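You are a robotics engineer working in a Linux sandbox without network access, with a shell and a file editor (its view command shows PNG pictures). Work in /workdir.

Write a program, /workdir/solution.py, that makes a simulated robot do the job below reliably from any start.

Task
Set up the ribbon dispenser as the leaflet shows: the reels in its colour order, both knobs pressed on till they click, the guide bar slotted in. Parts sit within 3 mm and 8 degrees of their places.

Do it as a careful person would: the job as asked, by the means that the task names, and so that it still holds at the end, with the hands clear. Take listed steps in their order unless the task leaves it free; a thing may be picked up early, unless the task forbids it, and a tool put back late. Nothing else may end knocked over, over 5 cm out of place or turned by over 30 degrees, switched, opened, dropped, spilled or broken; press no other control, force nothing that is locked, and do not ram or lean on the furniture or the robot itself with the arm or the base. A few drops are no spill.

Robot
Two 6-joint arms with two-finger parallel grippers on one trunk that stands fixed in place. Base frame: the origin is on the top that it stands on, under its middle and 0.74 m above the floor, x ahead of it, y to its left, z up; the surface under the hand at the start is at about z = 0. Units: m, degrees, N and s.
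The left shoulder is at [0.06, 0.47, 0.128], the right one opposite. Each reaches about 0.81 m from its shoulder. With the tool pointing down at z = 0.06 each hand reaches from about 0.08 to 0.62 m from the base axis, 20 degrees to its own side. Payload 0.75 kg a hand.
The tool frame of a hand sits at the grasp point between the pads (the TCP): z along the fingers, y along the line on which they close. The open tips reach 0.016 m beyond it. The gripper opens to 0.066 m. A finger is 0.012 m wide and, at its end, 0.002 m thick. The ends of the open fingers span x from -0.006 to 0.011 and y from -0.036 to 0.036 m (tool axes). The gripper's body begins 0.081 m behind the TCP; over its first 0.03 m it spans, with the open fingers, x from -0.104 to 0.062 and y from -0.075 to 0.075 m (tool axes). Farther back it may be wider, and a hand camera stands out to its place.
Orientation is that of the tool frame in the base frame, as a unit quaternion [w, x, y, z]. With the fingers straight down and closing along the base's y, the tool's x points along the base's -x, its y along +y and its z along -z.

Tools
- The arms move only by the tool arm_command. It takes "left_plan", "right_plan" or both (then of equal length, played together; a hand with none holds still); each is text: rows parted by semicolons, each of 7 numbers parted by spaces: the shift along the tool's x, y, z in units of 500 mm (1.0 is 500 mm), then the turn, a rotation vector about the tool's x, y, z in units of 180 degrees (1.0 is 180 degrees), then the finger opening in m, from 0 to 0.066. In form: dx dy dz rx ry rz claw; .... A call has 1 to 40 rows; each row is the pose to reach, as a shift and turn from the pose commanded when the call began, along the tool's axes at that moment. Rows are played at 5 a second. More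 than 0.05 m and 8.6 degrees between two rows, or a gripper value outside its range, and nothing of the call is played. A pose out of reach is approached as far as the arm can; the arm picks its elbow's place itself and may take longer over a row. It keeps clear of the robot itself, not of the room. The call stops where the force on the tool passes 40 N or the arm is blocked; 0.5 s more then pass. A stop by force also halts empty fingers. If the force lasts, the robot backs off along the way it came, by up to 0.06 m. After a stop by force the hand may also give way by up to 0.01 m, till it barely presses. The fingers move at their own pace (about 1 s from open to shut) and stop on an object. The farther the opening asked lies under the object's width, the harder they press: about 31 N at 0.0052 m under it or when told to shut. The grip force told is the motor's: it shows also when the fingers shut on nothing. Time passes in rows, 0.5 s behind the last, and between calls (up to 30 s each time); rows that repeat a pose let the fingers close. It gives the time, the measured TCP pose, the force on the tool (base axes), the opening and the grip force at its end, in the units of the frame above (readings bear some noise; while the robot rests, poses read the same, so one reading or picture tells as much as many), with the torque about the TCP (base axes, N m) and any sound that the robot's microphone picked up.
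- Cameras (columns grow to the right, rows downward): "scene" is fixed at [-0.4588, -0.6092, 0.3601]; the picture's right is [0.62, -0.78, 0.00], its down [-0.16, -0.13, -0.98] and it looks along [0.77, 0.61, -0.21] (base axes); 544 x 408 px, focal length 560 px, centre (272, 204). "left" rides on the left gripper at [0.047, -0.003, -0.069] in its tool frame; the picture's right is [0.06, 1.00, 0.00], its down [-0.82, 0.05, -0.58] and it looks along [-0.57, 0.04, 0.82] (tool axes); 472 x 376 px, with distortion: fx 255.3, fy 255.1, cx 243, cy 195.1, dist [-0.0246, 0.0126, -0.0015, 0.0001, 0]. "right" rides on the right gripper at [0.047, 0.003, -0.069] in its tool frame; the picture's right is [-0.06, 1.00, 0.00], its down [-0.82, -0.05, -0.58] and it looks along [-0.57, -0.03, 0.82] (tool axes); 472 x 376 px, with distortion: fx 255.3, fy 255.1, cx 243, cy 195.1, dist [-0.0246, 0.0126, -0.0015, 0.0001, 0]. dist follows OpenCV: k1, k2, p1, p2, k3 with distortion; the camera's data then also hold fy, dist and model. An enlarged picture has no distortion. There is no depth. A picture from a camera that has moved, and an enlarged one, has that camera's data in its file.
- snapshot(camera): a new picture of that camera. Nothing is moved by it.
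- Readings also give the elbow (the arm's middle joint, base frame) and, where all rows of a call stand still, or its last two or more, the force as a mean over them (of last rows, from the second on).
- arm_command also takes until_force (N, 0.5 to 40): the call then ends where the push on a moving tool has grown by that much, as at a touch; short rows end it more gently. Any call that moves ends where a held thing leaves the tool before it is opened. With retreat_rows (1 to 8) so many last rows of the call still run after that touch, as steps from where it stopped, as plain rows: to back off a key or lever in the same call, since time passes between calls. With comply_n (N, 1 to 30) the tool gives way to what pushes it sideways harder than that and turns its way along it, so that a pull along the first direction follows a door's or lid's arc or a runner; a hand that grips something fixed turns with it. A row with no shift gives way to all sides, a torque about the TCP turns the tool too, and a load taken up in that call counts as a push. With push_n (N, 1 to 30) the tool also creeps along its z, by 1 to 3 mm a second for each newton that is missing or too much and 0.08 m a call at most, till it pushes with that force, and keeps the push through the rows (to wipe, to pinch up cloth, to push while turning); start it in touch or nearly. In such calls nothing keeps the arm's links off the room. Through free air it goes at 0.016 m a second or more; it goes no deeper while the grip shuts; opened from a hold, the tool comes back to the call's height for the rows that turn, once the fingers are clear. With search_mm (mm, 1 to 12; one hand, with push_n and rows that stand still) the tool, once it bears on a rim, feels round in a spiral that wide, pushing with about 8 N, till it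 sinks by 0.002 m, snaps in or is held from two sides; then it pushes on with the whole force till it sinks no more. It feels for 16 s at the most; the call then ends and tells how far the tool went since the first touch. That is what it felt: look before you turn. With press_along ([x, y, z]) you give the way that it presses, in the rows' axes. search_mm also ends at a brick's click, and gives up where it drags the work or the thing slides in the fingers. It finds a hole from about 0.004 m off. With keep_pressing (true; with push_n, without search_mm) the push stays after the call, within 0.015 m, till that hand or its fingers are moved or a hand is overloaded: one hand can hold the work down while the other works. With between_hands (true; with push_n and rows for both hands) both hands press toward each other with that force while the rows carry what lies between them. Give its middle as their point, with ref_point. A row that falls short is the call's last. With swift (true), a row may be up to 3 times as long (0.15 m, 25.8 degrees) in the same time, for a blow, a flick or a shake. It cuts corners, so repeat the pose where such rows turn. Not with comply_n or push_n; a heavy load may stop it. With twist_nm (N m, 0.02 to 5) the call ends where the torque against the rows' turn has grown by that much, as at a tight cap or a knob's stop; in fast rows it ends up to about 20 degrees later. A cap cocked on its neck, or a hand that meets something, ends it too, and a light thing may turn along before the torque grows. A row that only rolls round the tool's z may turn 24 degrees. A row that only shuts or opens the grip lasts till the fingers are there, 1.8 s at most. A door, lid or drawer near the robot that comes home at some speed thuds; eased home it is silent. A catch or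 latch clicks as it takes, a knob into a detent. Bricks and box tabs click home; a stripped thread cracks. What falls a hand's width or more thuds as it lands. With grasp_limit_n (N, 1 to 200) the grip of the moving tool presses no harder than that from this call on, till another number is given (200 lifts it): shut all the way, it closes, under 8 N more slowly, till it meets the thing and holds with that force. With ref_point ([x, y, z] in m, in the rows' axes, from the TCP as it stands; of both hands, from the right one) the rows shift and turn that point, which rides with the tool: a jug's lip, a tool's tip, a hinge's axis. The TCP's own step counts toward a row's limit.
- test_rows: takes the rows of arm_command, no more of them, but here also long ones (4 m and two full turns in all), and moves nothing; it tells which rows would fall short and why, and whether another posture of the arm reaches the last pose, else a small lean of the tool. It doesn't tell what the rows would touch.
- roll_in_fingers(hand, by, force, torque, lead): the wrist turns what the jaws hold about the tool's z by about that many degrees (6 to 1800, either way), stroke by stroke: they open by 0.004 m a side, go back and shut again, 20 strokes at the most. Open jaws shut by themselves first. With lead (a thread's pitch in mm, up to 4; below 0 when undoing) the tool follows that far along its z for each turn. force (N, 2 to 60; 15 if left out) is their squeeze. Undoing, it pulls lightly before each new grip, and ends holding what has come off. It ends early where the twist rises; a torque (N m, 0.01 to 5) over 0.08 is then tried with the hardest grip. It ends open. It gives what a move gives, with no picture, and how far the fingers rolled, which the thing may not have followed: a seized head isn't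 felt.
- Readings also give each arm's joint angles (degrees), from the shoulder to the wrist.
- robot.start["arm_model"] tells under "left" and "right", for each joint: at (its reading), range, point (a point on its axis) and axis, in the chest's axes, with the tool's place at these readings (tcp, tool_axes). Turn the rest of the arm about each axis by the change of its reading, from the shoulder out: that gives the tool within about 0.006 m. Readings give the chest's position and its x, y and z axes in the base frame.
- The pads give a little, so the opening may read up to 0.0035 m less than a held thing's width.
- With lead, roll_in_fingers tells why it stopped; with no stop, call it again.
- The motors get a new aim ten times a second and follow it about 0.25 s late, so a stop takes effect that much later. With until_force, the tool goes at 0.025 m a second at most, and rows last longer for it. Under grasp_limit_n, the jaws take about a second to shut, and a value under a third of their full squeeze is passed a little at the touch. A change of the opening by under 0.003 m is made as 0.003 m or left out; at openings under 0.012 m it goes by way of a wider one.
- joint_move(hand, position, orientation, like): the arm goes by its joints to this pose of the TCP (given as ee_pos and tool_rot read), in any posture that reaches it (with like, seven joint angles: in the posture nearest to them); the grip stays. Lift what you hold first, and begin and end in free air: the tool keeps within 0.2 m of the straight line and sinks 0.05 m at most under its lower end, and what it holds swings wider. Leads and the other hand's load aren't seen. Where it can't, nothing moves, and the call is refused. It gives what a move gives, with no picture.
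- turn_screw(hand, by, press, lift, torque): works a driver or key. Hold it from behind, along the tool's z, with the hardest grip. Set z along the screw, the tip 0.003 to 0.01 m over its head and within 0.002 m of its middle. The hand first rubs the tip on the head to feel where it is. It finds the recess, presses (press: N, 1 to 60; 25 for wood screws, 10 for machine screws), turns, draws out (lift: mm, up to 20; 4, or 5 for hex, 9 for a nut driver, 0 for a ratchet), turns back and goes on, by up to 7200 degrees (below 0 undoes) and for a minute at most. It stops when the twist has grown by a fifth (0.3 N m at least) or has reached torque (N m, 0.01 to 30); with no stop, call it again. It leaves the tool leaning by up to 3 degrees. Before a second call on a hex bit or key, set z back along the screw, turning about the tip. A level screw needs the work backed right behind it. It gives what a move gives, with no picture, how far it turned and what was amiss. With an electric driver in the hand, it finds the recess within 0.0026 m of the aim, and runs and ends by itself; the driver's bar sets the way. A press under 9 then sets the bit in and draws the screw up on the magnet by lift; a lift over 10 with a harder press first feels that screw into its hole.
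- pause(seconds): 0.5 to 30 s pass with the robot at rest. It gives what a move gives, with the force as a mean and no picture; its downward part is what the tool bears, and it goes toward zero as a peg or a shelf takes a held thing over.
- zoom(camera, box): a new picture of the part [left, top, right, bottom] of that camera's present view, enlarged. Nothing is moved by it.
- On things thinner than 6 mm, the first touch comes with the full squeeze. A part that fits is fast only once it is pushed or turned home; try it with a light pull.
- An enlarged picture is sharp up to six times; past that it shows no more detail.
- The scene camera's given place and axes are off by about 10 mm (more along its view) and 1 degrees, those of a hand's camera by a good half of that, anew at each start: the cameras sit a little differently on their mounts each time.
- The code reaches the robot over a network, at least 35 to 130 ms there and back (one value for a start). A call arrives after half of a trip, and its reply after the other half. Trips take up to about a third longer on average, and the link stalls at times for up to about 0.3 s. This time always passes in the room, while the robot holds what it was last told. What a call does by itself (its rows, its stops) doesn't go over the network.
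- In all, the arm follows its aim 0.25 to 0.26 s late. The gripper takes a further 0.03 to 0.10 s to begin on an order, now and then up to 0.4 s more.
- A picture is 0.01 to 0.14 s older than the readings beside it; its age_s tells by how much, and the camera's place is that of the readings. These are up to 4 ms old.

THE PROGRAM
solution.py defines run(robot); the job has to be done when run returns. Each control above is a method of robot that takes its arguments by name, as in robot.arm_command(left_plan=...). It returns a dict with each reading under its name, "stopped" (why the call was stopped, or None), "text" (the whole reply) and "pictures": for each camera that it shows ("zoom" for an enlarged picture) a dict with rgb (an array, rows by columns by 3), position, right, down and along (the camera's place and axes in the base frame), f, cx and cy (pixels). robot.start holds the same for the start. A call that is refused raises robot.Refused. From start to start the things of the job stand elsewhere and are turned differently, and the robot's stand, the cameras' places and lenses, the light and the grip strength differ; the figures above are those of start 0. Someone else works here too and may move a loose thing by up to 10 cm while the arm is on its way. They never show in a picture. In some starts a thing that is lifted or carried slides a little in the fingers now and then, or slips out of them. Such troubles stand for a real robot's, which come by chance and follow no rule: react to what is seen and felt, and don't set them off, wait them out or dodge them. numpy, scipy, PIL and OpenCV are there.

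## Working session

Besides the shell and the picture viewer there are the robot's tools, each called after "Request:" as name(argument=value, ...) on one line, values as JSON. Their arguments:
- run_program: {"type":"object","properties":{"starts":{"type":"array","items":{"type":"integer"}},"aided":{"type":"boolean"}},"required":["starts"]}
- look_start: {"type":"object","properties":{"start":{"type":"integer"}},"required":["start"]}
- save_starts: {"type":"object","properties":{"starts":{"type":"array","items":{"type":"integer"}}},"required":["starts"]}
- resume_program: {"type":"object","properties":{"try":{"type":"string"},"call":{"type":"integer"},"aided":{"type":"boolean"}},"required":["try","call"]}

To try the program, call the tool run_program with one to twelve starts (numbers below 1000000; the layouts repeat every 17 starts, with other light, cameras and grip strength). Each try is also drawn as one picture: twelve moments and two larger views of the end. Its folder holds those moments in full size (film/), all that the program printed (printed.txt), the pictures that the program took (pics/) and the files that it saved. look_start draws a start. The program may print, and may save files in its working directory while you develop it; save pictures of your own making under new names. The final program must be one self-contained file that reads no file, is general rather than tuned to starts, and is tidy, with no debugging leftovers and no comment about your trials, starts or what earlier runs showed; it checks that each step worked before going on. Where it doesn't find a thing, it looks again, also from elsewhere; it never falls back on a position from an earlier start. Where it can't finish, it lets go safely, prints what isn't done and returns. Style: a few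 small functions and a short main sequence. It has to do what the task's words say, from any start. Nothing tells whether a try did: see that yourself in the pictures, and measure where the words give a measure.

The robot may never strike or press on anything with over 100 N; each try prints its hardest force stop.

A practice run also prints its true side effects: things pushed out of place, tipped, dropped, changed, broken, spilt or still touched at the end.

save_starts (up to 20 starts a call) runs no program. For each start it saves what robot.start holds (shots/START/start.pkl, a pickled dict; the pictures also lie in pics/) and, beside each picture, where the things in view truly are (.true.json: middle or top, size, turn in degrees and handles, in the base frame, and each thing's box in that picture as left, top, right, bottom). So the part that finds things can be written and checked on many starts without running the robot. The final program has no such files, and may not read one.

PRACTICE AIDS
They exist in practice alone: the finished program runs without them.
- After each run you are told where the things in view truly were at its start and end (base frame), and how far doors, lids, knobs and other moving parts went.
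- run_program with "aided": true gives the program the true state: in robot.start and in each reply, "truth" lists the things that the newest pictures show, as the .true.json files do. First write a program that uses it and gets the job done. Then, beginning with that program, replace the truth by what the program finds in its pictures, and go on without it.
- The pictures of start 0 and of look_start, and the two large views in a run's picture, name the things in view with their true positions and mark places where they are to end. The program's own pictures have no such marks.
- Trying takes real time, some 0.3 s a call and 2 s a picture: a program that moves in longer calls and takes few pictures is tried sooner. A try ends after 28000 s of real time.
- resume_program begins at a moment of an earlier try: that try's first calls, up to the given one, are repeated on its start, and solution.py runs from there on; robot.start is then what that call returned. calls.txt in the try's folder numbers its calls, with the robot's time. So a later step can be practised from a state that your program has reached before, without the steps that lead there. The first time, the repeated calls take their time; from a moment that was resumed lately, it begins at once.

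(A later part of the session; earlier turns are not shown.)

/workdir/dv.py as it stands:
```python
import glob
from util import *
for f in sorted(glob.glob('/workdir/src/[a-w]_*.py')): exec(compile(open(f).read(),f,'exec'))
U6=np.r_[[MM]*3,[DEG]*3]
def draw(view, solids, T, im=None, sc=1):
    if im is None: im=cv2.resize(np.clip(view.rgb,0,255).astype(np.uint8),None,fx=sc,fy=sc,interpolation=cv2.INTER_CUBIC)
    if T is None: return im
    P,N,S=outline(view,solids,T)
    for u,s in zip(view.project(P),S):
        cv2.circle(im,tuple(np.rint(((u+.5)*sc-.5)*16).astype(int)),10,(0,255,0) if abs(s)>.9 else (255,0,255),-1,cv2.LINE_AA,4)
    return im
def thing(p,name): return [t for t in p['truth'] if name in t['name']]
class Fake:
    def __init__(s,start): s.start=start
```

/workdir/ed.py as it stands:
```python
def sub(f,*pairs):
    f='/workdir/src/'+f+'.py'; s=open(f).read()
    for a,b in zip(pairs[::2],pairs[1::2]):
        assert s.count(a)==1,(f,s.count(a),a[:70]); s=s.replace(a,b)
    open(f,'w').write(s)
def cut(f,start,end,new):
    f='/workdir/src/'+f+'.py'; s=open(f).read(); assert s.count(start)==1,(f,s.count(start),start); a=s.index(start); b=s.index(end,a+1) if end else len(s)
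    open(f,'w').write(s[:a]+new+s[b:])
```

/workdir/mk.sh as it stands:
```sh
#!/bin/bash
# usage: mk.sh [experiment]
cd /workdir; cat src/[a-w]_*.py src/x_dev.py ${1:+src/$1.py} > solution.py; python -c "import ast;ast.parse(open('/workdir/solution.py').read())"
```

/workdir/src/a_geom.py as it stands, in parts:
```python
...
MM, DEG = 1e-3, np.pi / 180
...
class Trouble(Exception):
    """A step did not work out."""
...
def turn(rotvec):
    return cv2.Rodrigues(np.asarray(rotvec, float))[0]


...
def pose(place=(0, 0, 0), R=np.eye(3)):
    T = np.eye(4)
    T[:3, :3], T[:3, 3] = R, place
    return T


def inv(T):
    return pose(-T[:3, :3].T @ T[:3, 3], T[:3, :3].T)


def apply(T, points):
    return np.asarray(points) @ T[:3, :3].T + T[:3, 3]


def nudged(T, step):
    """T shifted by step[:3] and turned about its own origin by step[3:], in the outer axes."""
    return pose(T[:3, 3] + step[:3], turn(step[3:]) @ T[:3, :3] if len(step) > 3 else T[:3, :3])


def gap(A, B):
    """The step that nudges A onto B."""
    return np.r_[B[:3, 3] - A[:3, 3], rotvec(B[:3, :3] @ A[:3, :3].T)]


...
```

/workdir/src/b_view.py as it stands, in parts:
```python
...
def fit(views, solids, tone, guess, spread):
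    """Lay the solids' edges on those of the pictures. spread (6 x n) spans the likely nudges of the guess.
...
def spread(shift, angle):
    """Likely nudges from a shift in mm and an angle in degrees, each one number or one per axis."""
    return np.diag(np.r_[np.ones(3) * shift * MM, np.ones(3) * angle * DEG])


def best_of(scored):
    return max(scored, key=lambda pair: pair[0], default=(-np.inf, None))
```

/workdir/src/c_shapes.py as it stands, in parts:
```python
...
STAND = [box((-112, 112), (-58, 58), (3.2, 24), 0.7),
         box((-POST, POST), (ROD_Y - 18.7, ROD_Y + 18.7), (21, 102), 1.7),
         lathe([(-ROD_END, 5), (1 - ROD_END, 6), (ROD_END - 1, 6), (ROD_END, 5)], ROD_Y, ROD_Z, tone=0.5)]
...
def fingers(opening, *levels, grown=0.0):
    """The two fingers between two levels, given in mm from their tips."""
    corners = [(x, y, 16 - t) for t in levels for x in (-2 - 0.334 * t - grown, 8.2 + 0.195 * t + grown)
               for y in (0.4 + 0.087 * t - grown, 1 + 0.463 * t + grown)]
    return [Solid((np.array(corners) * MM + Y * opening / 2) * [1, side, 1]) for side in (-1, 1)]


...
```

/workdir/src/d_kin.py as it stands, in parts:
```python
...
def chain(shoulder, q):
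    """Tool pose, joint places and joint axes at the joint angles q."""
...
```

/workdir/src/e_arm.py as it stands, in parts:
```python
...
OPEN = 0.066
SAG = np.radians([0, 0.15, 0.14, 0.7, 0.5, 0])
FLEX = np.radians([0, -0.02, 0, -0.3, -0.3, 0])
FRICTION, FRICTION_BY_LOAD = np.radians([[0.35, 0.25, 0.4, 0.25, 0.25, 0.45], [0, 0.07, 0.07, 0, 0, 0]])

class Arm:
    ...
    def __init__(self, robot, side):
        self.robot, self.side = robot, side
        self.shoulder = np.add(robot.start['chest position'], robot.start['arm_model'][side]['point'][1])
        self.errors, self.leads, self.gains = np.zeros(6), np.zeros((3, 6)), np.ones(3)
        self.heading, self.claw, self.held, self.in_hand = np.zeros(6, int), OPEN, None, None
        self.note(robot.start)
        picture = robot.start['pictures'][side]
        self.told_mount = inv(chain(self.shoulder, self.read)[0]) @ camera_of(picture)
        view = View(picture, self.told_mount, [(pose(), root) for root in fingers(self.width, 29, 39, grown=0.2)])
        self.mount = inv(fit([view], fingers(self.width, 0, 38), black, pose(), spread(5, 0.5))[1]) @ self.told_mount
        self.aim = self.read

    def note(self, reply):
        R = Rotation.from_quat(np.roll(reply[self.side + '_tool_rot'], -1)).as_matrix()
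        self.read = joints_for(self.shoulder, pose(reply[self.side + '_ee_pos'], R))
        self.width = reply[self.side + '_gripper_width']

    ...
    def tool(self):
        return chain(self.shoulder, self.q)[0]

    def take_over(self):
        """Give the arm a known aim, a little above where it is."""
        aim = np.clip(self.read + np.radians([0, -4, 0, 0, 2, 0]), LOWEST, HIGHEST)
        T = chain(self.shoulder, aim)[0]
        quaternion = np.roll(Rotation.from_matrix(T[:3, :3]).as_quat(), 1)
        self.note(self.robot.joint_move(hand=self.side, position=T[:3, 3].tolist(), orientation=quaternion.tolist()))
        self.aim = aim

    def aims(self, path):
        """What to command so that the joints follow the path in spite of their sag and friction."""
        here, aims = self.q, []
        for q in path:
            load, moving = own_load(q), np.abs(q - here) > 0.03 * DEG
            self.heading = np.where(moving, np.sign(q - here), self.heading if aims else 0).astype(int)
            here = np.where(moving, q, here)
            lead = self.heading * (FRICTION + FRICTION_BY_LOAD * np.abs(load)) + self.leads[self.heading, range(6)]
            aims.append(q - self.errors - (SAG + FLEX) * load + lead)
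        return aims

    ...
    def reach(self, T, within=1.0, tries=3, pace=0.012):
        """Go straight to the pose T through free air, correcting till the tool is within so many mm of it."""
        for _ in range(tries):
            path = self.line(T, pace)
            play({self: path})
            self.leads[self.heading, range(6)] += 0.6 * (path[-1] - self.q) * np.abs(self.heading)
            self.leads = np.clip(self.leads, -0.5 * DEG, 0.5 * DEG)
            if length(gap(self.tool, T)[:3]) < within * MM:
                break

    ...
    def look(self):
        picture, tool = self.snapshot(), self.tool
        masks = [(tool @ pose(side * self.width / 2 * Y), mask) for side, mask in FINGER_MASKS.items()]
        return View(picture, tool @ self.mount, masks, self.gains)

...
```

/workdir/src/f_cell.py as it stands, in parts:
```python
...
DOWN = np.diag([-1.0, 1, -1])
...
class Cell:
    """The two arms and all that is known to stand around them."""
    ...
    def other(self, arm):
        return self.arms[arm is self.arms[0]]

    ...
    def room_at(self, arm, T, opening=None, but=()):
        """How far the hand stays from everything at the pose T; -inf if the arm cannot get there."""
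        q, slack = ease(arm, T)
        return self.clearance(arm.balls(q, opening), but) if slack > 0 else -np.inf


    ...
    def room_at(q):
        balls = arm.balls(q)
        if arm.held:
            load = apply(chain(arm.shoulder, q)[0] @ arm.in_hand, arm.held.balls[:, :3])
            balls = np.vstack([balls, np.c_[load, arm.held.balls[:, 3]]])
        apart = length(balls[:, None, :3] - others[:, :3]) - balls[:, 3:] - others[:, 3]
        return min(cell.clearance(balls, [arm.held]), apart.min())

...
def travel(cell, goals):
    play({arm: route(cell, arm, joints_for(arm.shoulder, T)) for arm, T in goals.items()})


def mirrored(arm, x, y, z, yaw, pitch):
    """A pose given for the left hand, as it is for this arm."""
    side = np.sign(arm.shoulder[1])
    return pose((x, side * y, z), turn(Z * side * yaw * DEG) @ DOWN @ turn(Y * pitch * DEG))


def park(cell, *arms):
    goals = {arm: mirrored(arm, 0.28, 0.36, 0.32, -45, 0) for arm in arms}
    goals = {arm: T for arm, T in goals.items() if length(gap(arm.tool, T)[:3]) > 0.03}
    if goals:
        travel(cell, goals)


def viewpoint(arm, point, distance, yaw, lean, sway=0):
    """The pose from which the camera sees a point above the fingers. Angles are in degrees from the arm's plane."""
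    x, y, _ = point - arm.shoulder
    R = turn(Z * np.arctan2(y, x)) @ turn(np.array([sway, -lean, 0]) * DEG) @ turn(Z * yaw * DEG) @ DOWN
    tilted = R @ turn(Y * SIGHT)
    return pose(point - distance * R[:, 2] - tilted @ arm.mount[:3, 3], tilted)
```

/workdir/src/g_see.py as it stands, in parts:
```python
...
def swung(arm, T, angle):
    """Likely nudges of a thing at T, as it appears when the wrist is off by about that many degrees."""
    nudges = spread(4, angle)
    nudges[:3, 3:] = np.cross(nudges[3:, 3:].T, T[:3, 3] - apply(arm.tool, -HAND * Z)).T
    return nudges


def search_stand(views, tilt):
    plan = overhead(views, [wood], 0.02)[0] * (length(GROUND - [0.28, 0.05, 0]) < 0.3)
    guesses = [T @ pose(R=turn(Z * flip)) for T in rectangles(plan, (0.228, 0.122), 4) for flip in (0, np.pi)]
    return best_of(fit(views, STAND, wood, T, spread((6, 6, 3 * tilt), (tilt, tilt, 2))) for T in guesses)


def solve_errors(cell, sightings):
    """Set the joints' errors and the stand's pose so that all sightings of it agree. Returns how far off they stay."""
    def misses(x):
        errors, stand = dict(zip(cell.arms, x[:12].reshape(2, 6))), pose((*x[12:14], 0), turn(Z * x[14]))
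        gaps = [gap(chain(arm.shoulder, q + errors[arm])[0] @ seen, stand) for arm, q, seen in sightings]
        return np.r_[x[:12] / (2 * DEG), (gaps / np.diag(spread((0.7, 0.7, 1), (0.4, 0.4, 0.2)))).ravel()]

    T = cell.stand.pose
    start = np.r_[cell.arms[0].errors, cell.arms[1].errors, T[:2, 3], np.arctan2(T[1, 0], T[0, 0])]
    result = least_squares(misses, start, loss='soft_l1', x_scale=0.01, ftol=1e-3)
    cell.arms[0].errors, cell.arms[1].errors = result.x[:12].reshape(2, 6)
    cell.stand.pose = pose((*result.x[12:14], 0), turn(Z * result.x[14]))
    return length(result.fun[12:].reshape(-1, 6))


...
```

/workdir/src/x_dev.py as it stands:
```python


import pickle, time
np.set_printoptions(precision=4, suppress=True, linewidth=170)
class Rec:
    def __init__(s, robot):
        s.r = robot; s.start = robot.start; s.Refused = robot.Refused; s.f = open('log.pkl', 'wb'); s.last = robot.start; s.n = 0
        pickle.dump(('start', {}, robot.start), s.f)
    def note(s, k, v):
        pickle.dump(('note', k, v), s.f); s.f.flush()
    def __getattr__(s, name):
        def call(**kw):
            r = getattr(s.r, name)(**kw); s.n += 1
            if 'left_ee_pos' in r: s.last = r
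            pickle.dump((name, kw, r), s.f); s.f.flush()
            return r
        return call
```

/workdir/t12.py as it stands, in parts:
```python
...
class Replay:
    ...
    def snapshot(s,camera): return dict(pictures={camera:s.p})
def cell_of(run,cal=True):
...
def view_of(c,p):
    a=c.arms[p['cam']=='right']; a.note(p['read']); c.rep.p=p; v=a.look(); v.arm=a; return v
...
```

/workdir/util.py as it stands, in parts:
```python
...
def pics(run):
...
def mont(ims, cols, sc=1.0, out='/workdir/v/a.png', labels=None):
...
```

View /workdir/v/a.png

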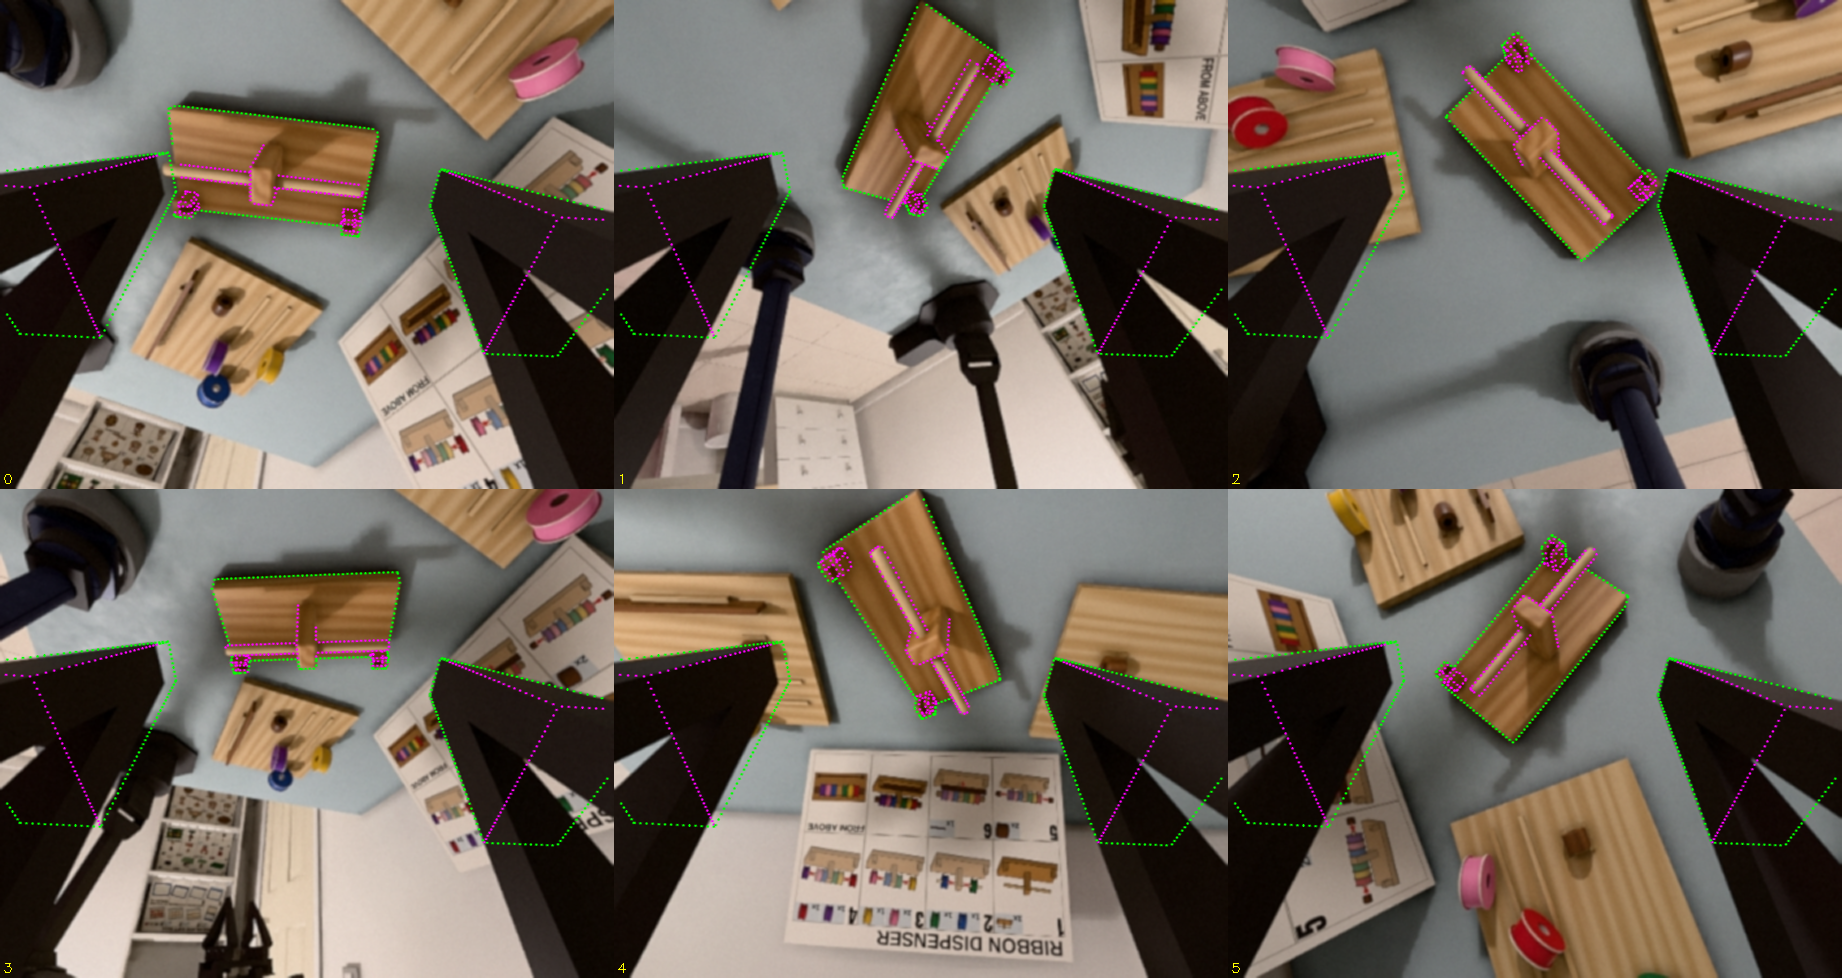

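```bash
cd /workdir && python - <<'E'
from ed import *
sub('e_arm',"""        self.mount = inv(fit([view], fingers(self.width, 0, 38), black, pose(), spread(5, 0.5))[1]) @ self.told_mount
""","""        tips = fingers(self.width, 0, 38)
        _, T = best_of(fit([view], tips, black, pose(off), spread(5, 0.5)) for off in product((-0.005, 0.005), repeat=3))
        self.mount = inv(fit([view], tips, black, pose(T[:3, 3]), spread(1, 0.5))[1]) @ self.told_mount
""","SAG = np.radians([0, 0.15, 0.14, 0.7, 0.5, 0])","SAG = np.radians([0, 0.162, 0.16, 0.7, 0.5, 0])","[[0.35, 0.25, 0.4, 0.25, 0.25, 0.45], [0, 0.07, 0.07, 0, 0, 0]]","[[0.32, 0.21, 0.25, 0.12, 0.1, 0.3], [0, 0.07, 0.07, 0, 0, 0]]","> 0.03 * DEG","> 0.05 * DEG","+= 0.6 *","+= 0.3 *")
E
cat > t13.py <<'E'
from t12 import *
import time
for s in (0,5,6,7,8,9):
    run=(8,s); c=cell_of(run,False); sightings=[]
    st=thing(pics(run)[0],'stand')[0]; T0=pose([*st['centre'][:2],0],turn(Z*st['yaw']*DEG)); stand=c.stand; ns=0
    for p in pics(run):
        if p['tag']!='cal': continue
        view=view_of(c,p); arm=view.arm; quality=0
        if any(arm is seer for seer, _, _ in sightings):
            quality, T = fit([view], STAND, wood, stand.pose, swung(arm, stand.pose, 2))
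        if quality < 0.55:
            quality, T = search_stand([view], 3); ns+=1
        quality, T = fit([view], STAND, wood, T, spread(4, 1.5))
        if quality > 0.5: sightings.append((arm, arm.q - arm.errors, inv(arm.tool) @ T)); stand.pose = T
    for ms in ((1e-3,1e-3),(0.4,0.4),(1,0.4)):
        def misses(x):
            errors, stand = dict(zip(c.arms, x[:24].reshape(2, 12))), pose((*x[24:26], 0), turn(Z * x[26]))
            gaps = [gap(chain(arm.shoulder, q + errors[arm][:6])[0] @ nudged(pose(),errors[arm][6:])@ seen, stand) for arm, q, seen in sightings]
            return np.r_[x[:24] / np.tile(np.r_[[2 * DEG]*6,np.diag(spread(*ms))],2), (gaps / np.diag(spread((0.7, 0.7, 1), (0.4, 0.4, 0.2)))).ravel()]
        T=stand.pose; t=time.time(); r=least_squares(misses,np.r_[np.zeros(24),T[:2,3],np.arctan2(T[1,0],T[0,0])],loss='soft_l1',x_scale=0.01,ftol=1e-4); x=r.x
        print(s,ns,ms,'%.1fs'%(time.time()-t),r.fun[24:].reshape(-1,6).std(0).round(1),(gap(T0,pose((*x[24:26], 0), turn(Z * x[26])))/U6).round(1)[[0,1,5]],(x[6:12]/U6).round(1),(x[18:24]/U6).round(1))
E
python t13.py
```

```text
0 2 (0.001, 0.001) 0.7s [1.5 1.3 0.9 0.6 0.4 0.4] [-0.9  3.5  0.6] [-0.  0. -0.  0. -0.  0.] [ 0. -0. -0.  0.  0.  0.]
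0 2 (0.4, 0.4) 0.7s [0.7 0.6 0.9 0.6 0.5 0.4] [0.1 4.4 0.7] [ 0.   0.1 -0.2 -0.  -0.1  0.1] [ 0.2 -0.  -0.2  0.1  0.2  0. ]
0 2 (1, 0.4) 1.0s [0.6 0.6 1.  0.6 0.4 0.4] [-1.1  4.2  0.7] [ 0.3  0.2 -0.9  0.  -0.1  0.1] [ 1.  -0.1 -1.1  0.1  0.1  0. ]
5 2 (0.001, 0.001) 0.8s [1.7 1.3 0.7 0.4 0.7 0.7] [-4.4 -3.2 -1. ] [ 0.  0. -0. -0.  0. -0.] [ 0. -0. -0.  0.  0. -0.]
5 2 (0.4, 0.4) 0.9s [0.8 0.5 0.6 0.5 0.6 0.4] [-1.7 -2.6 -1.2] [ 0.1 -0.  -0.1 -0.3  0.1 -0. ] [ 0.1 -0.1 -0.3  0.1  0.3 -0.1]
5 2 (1, 0.4) 0.7s [0.7 0.4 0.7 0.4 0.5 0.3] [-2.9 -3.  -1.2] [ 0.4 -0.1 -0.4 -0.3  0.  -0. ] [ 0.6 -0.2 -1.4  0.   0.2 -0.1]
6 2 (0.001, 0.001) 0.7s [1.5 1.4 0.3 0.4 0.4 0.4] [-1.6  2.9  0.7] [ 0.  0.  0. -0.  0. -0.] [ 0.  0. -0. -0.  0. -0.]
6 2 (0.4, 0.4) 0.8s [0.5 0.3 0.6 0.3 0.3 0.4] [-0.7  2.9  0.6] [ 0.1  0.   0.1 -0.1  0.2 -0.1] [ 0.1  0.1 -0.2  0.   0.2 -0. ]
6 2 (1, 0.4) 0.8s [0.5 0.3 0.6 0.3 0.3 0.4] [-1.2  2.4  0.6] [ 0.3  0.1  0.3 -0.   0.2 -0.1] [ 0.4  0.5 -0.8  0.1  0.2 -0. ]
7 2 (0.001, 0.001) 0.8s [0.5 0.8 0.9 0.4 0.7 0.5] [ 4.4  0.  -0.2] [-0. -0. -0.  0. -0. -0.] [-0. -0. -0.  0. -0.  0.]
7 2 (0.4, 0.4) 0.9s [0.3 0.7 0.7 0.4 0.6 0.2] [ 4.6 -0.   0.3] [-0.  -0.  -0.1  0.2 -0.  -0.1] [-0.1  0.1 -0.2  0.2 -0.   0. ]
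7 2 (1, 0.4) 1.0s [0.3 0.7 0.7 0.4 0.6 0.2] [ 4.1 -0.2  0.3] [-0.1 -0.1 -0.3  0.2 -0.  -0.1] [-0.2  0.2 -0.7  0.2  0.   0. ]
8 2 (0.001, 0.001) 0.6s [1.  1.3 0.5 0.5 0.5 0.3] [2.4 0.6 0.2] [-0. -0. -0. -0. -0.  0.] [ 0.  0.  0. -0.  0. -0.]
8 2 (0.4, 0.4) 0.7s [0.5 0.8 0.6 0.5 0.5 0.4] [ 2.1  0.7 -0. ] [-0.  -0.  -0.1 -0.1 -0.   0. ] [ 0.1  0.2 -0.1 -0.1  0.2 -0. ]
8 2 (1, 0.4) 0.8s [0.4 0.7 0.7 0.5 0.4 0.3] [ 1.4  0.6 -0.1] [ 0.  -0.1 -0.4 -0.1 -0.   0. ] [ 0.5  0.7 -0.5 -0.   0.1 -0. ]
9 2 (0.001, 0.001) 0.7s [1.1 1.3 0.9 0.6 0.4 0.4] [ 0.4 -0.2 -0.2] [-0.  0. -0. -0. -0.  0.] [-0.  0. -0. -0. -0. -0.]
9 2 (0.4, 0.4) 0.7s [0.6 0.6 0.7 0.5 0.3 0.4] [ 0.7 -0.1 -0.4] [ 0.   0.2 -0.2 -0.1 -0.1  0.1] [-0.1  0.  -0.4 -0.  -0.1 -0. ]
9 2 (1, 0.4) 0.9s [0.5 0.5 0.6 0.4 0.4 0.3] [-0.6 -0.6 -0.4] [ 0.1  0.7 -0.9  0.  -0.1  0.1] [-0.3  0.1 -1.7 -0.1 -0.1 -0. ]
```

```bash
cd /workdir && python - <<'E'
from t12 import *
ims=[]
for s in (0,8):
    P=[p for p in pics((8,s)) if p['tag']=='survey']
    ims+=[p['rgb'] for p in P[0::2]]+[p['rgb'] for p in P[1::2]]
mont(ims,5,0.75)
for s in (0,5,6,7,8,9):
  for cam in('left','right'):
    o=[]
    for p in pics((8,s)):
        if p['cam']==cam and p['tag']:
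            c=p['rgb'].reshape(-1,3).astype(float)+1; k=(c[:,2]>c[:,0]*1.04)&(c.min(1)>60)&(c.max(1)<1.5*c.min(1)); m=np.median(np.log(c[k]/c[k][:,1:2]),0); o.append(m[[0,2]])
    print(s,cam,np.mean(o,0).round(3),np.std(o,0).round(3))
E
```

```text
0 left [-0.063  0.042] [0.005 0.002]
0 right [-0.063  0.054] [0.002 0.002]
5 left [-0.041  0.003] [0.003 0.003]
5 right [-0.052 -0.006] [0.001 0.   ]
6 left [-0.056  0.02 ] [0.004 0.002]
6 right [-0.088  0.034] [0.002 0.004]
7 left [nan nan] [nan nan]
7 right [-0.056  0.015] [0.018 0.056]
8 left [-0.084  0.046] [0.008 0.004]
8 right [-0.068  0.046] [0.001 0.002]
9 left [-0.04   0.033] [0.005 0.003]
9 right [-0.051  0.029] [0.003 0.004]
numpy/_core/fromnumeric.py:3860: RuntimeWarning: Mean of empty slice.
  return _methods._mean(a, axis=axis, dtype=dtype,
numpy/_core/_methods.py:136: RuntimeWarning: invalid value encountered in divide
  ret = um.true_divide(
```

View /workdir/v/a.png

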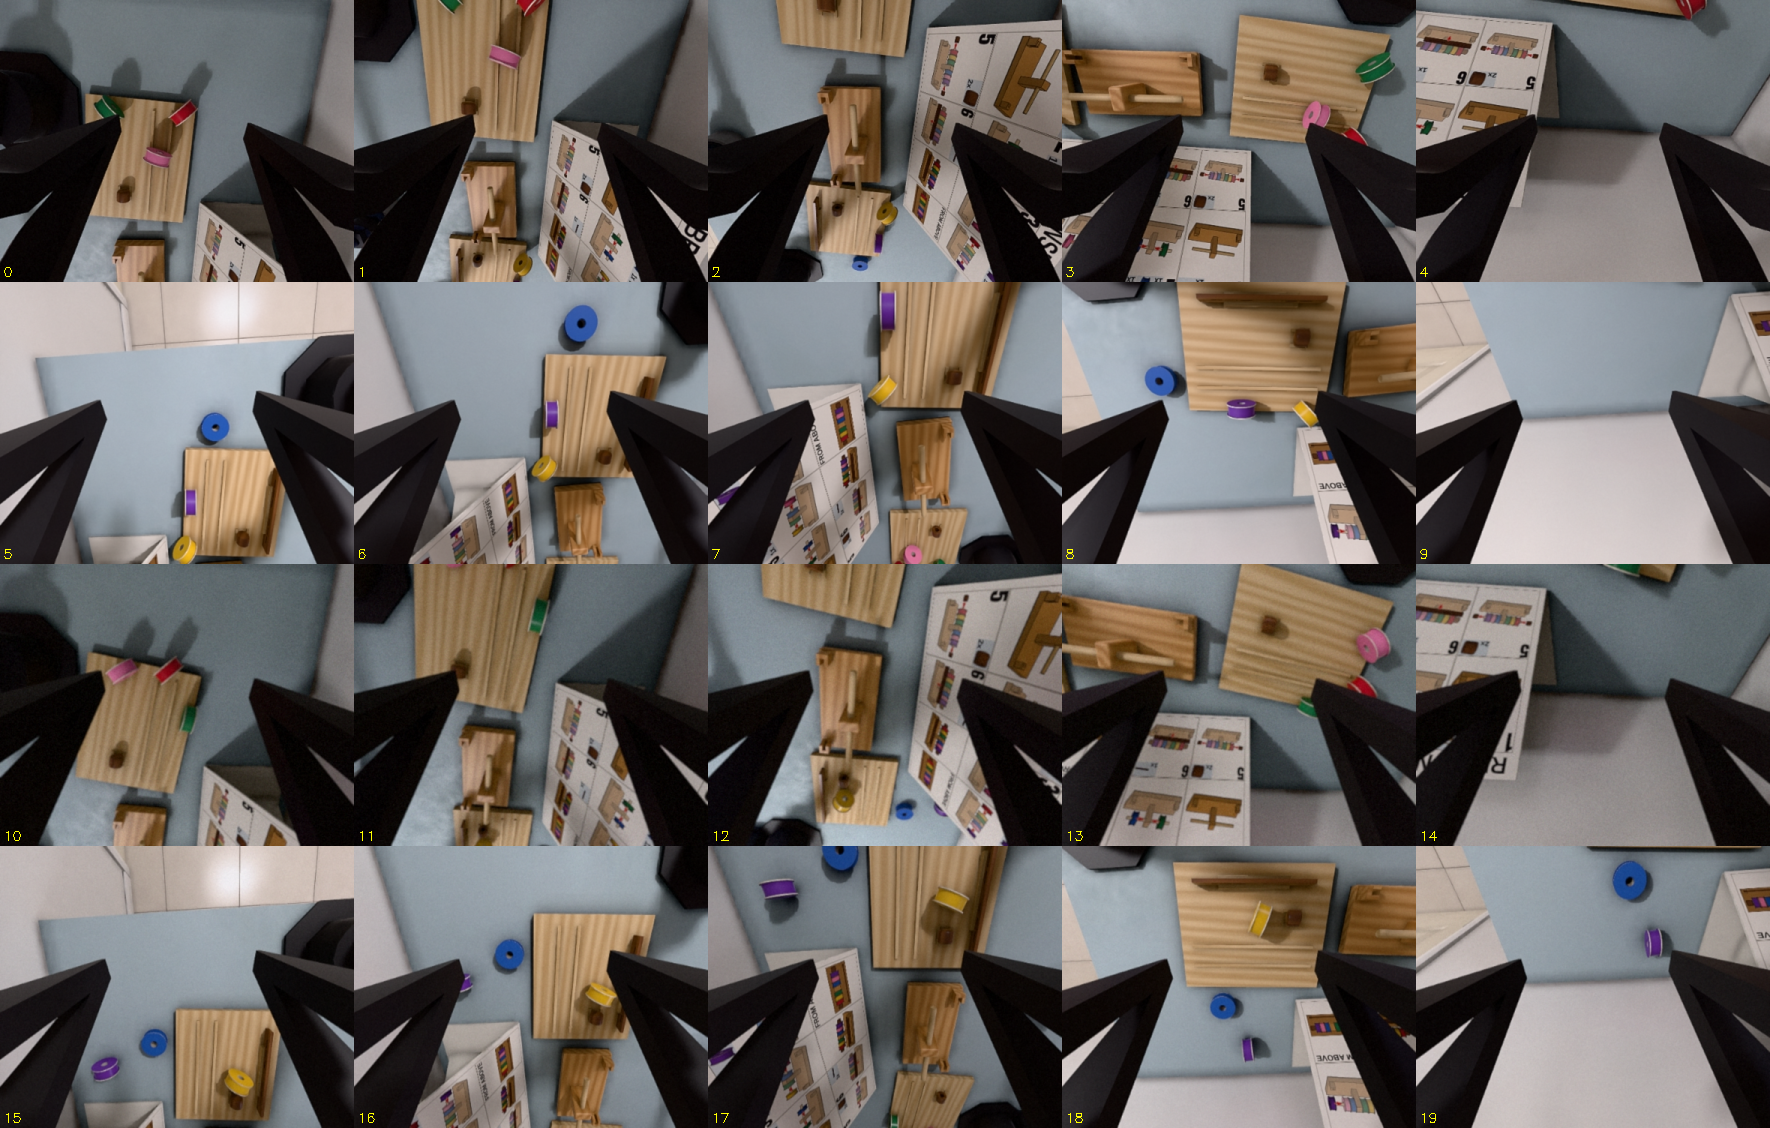

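```bash
cd /workdir && python - <<'E'
from ed import *
cut('g_see','def solve_errors',None,'''def sight_stand(cell):
    """Look at the stand from several sides with each hand. Yields the arm, its angles and the stand's pose in its tool."""
    for arm in cell.arms:
        park(cell, cell.other(arm))
        guess = pose((0.28, 0.05, 0))
        for yaw, lean, sway in ((0, 15, 0), (-65, 30, -15), (-130, 10, 15), (0, 38, 0), (130, 25, -15), (65, 10, 20)):
            poses = (viewpoint(arm, apply(guess, 0.04 * Z), 0.36 / np.cos(np.hypot(more, sway) * DEG), yaw, more, sway)
                     for more in range(lean, 60, 5))
            for spot in [T for T in poses if cell.room_at(arm, T) > 0.02][:1]:
                travel(cell, {arm: spot})
                views = [arm.look()]
                quality, T = fit(views, STAND, wood, guess, swung(arm, guess, 2))
                if quality < 0.55:
                    quality, T = search_stand(views, 3)
                quality, T = fit(views, STAND, wood, T, spread(4, 1.5))
                if quality > 0.5:
                    guess = T
                    yield arm, arm.q - arm.errors, inv(arm.tool) @ T


def calibrate(cell):
    """Find the errors of the joints' readings and the cameras' mounts with which all sightings of the stand agree."""
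    def misses(x):
        errors, stand = dict(zip(cell.arms, x[:24].reshape(2, 2, 6))), pose((*x[24:26], 0), turn(Z * x[26]))
        gaps = [gap(chain(arm.shoulder, q + errors[arm][0])[0] @ nudged(pose(), errors[arm][1]) @ seen, stand)
                for arm, q, seen in sightings]
        return np.r_[x[:24] / likely, (gaps / np.diag(spread((0.7, 0.7, 1), (0.4, 0.4, 0.2)))).ravel()]

    sightings, likely = list(sight_stand(cell)), np.tile(np.r_[[2 * DEG] * 6, np.diag(spread(0.6, 0.4))], 2)
    if any(sum(seer is arm for seer, _, _ in sightings) < 3 for arm in cell.arms):
        raise Trouble('the stand was not seen often enough')
    arm, q, seen = sightings[-1]
    T = chain(arm.shoulder, q)[0] @ seen
    start = np.r_[np.zeros(24), T[:2, 3], np.arctan2(T[1, 0], T[0, 0])]
    result = least_squares(misses, start, loss='soft_l1', x_scale=0.01, ftol=1e-4)
    print('calibration', len(sightings), result.fun[24:].std().round(2), (result.x[np.r_[:6, 12:18]] / DEG).round(1))  # dev
    if np.mean(np.abs(result.fun) > 4) > 0.05:
        raise Trouble('the sightings of the stand do not agree')
    for arm, (errors, shift) in zip(cell.arms, result.x[:24].reshape(2, 2, 6)):
        arm.errors, arm.mount = errors, nudged(pose(), shift) @ arm.mount
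    cell.stand.pose = pose((*result.x[24:26], 0), turn(Z * result.x[26]))


SURVEY = ((0.42, 0.38, 0.32, 0, 17), (0.26, 0.25, 0.32, 0, 15), (0.33, 0.2, 0.32, -90, 8),
          (0.38, 0.35, 0.32, -90, 14), (0.36, 0.48, 0.32, -90, 20))
''')
E
cat > src/y5.py <<'E'
def run(robot):
    robot = Rec(robot); cell = Cell(robot)
    for arm in cell.arms: arm.take_over()
    park(cell, *cell.arms); robot.snapshot(camera='scene')
    robot.note('tag', 'cal'); calibrate(cell)
    robot.note('cal', {a.side: dict(errors=a.errors, mount=a.mount, told_mount=a.told_mount, shoulder=a.shoulder) for a in cell.arms}); robot.note('stand', cell.stand.pose)
    robot.note('tag', 'survey'); park(cell, *cell.arms)
    for spot in SURVEY:
        travel(cell, {arm: mirrored(arm, *spot) for arm in cell.arms})
        for arm in cell.arms: arm.look()
    robot.note('tag', 'leaflet'); arm = cell.arms[1]
    c = [t for t in robot.snapshot(camera='right')['truth'] + robot.start['truth'] if 'leaflet' in t['name']][0]['centre']
    travel(cell, {arm: pose((c[0] - 0.2, c[1] - 0.1, 0.26), DOWN @ turn(Y * -30 * DEG))}); arm.look()
    robot.zoom(camera='right', box=[120, 0, 330, 168])
E
./mk.sh y5
```

```text
(no output)
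```

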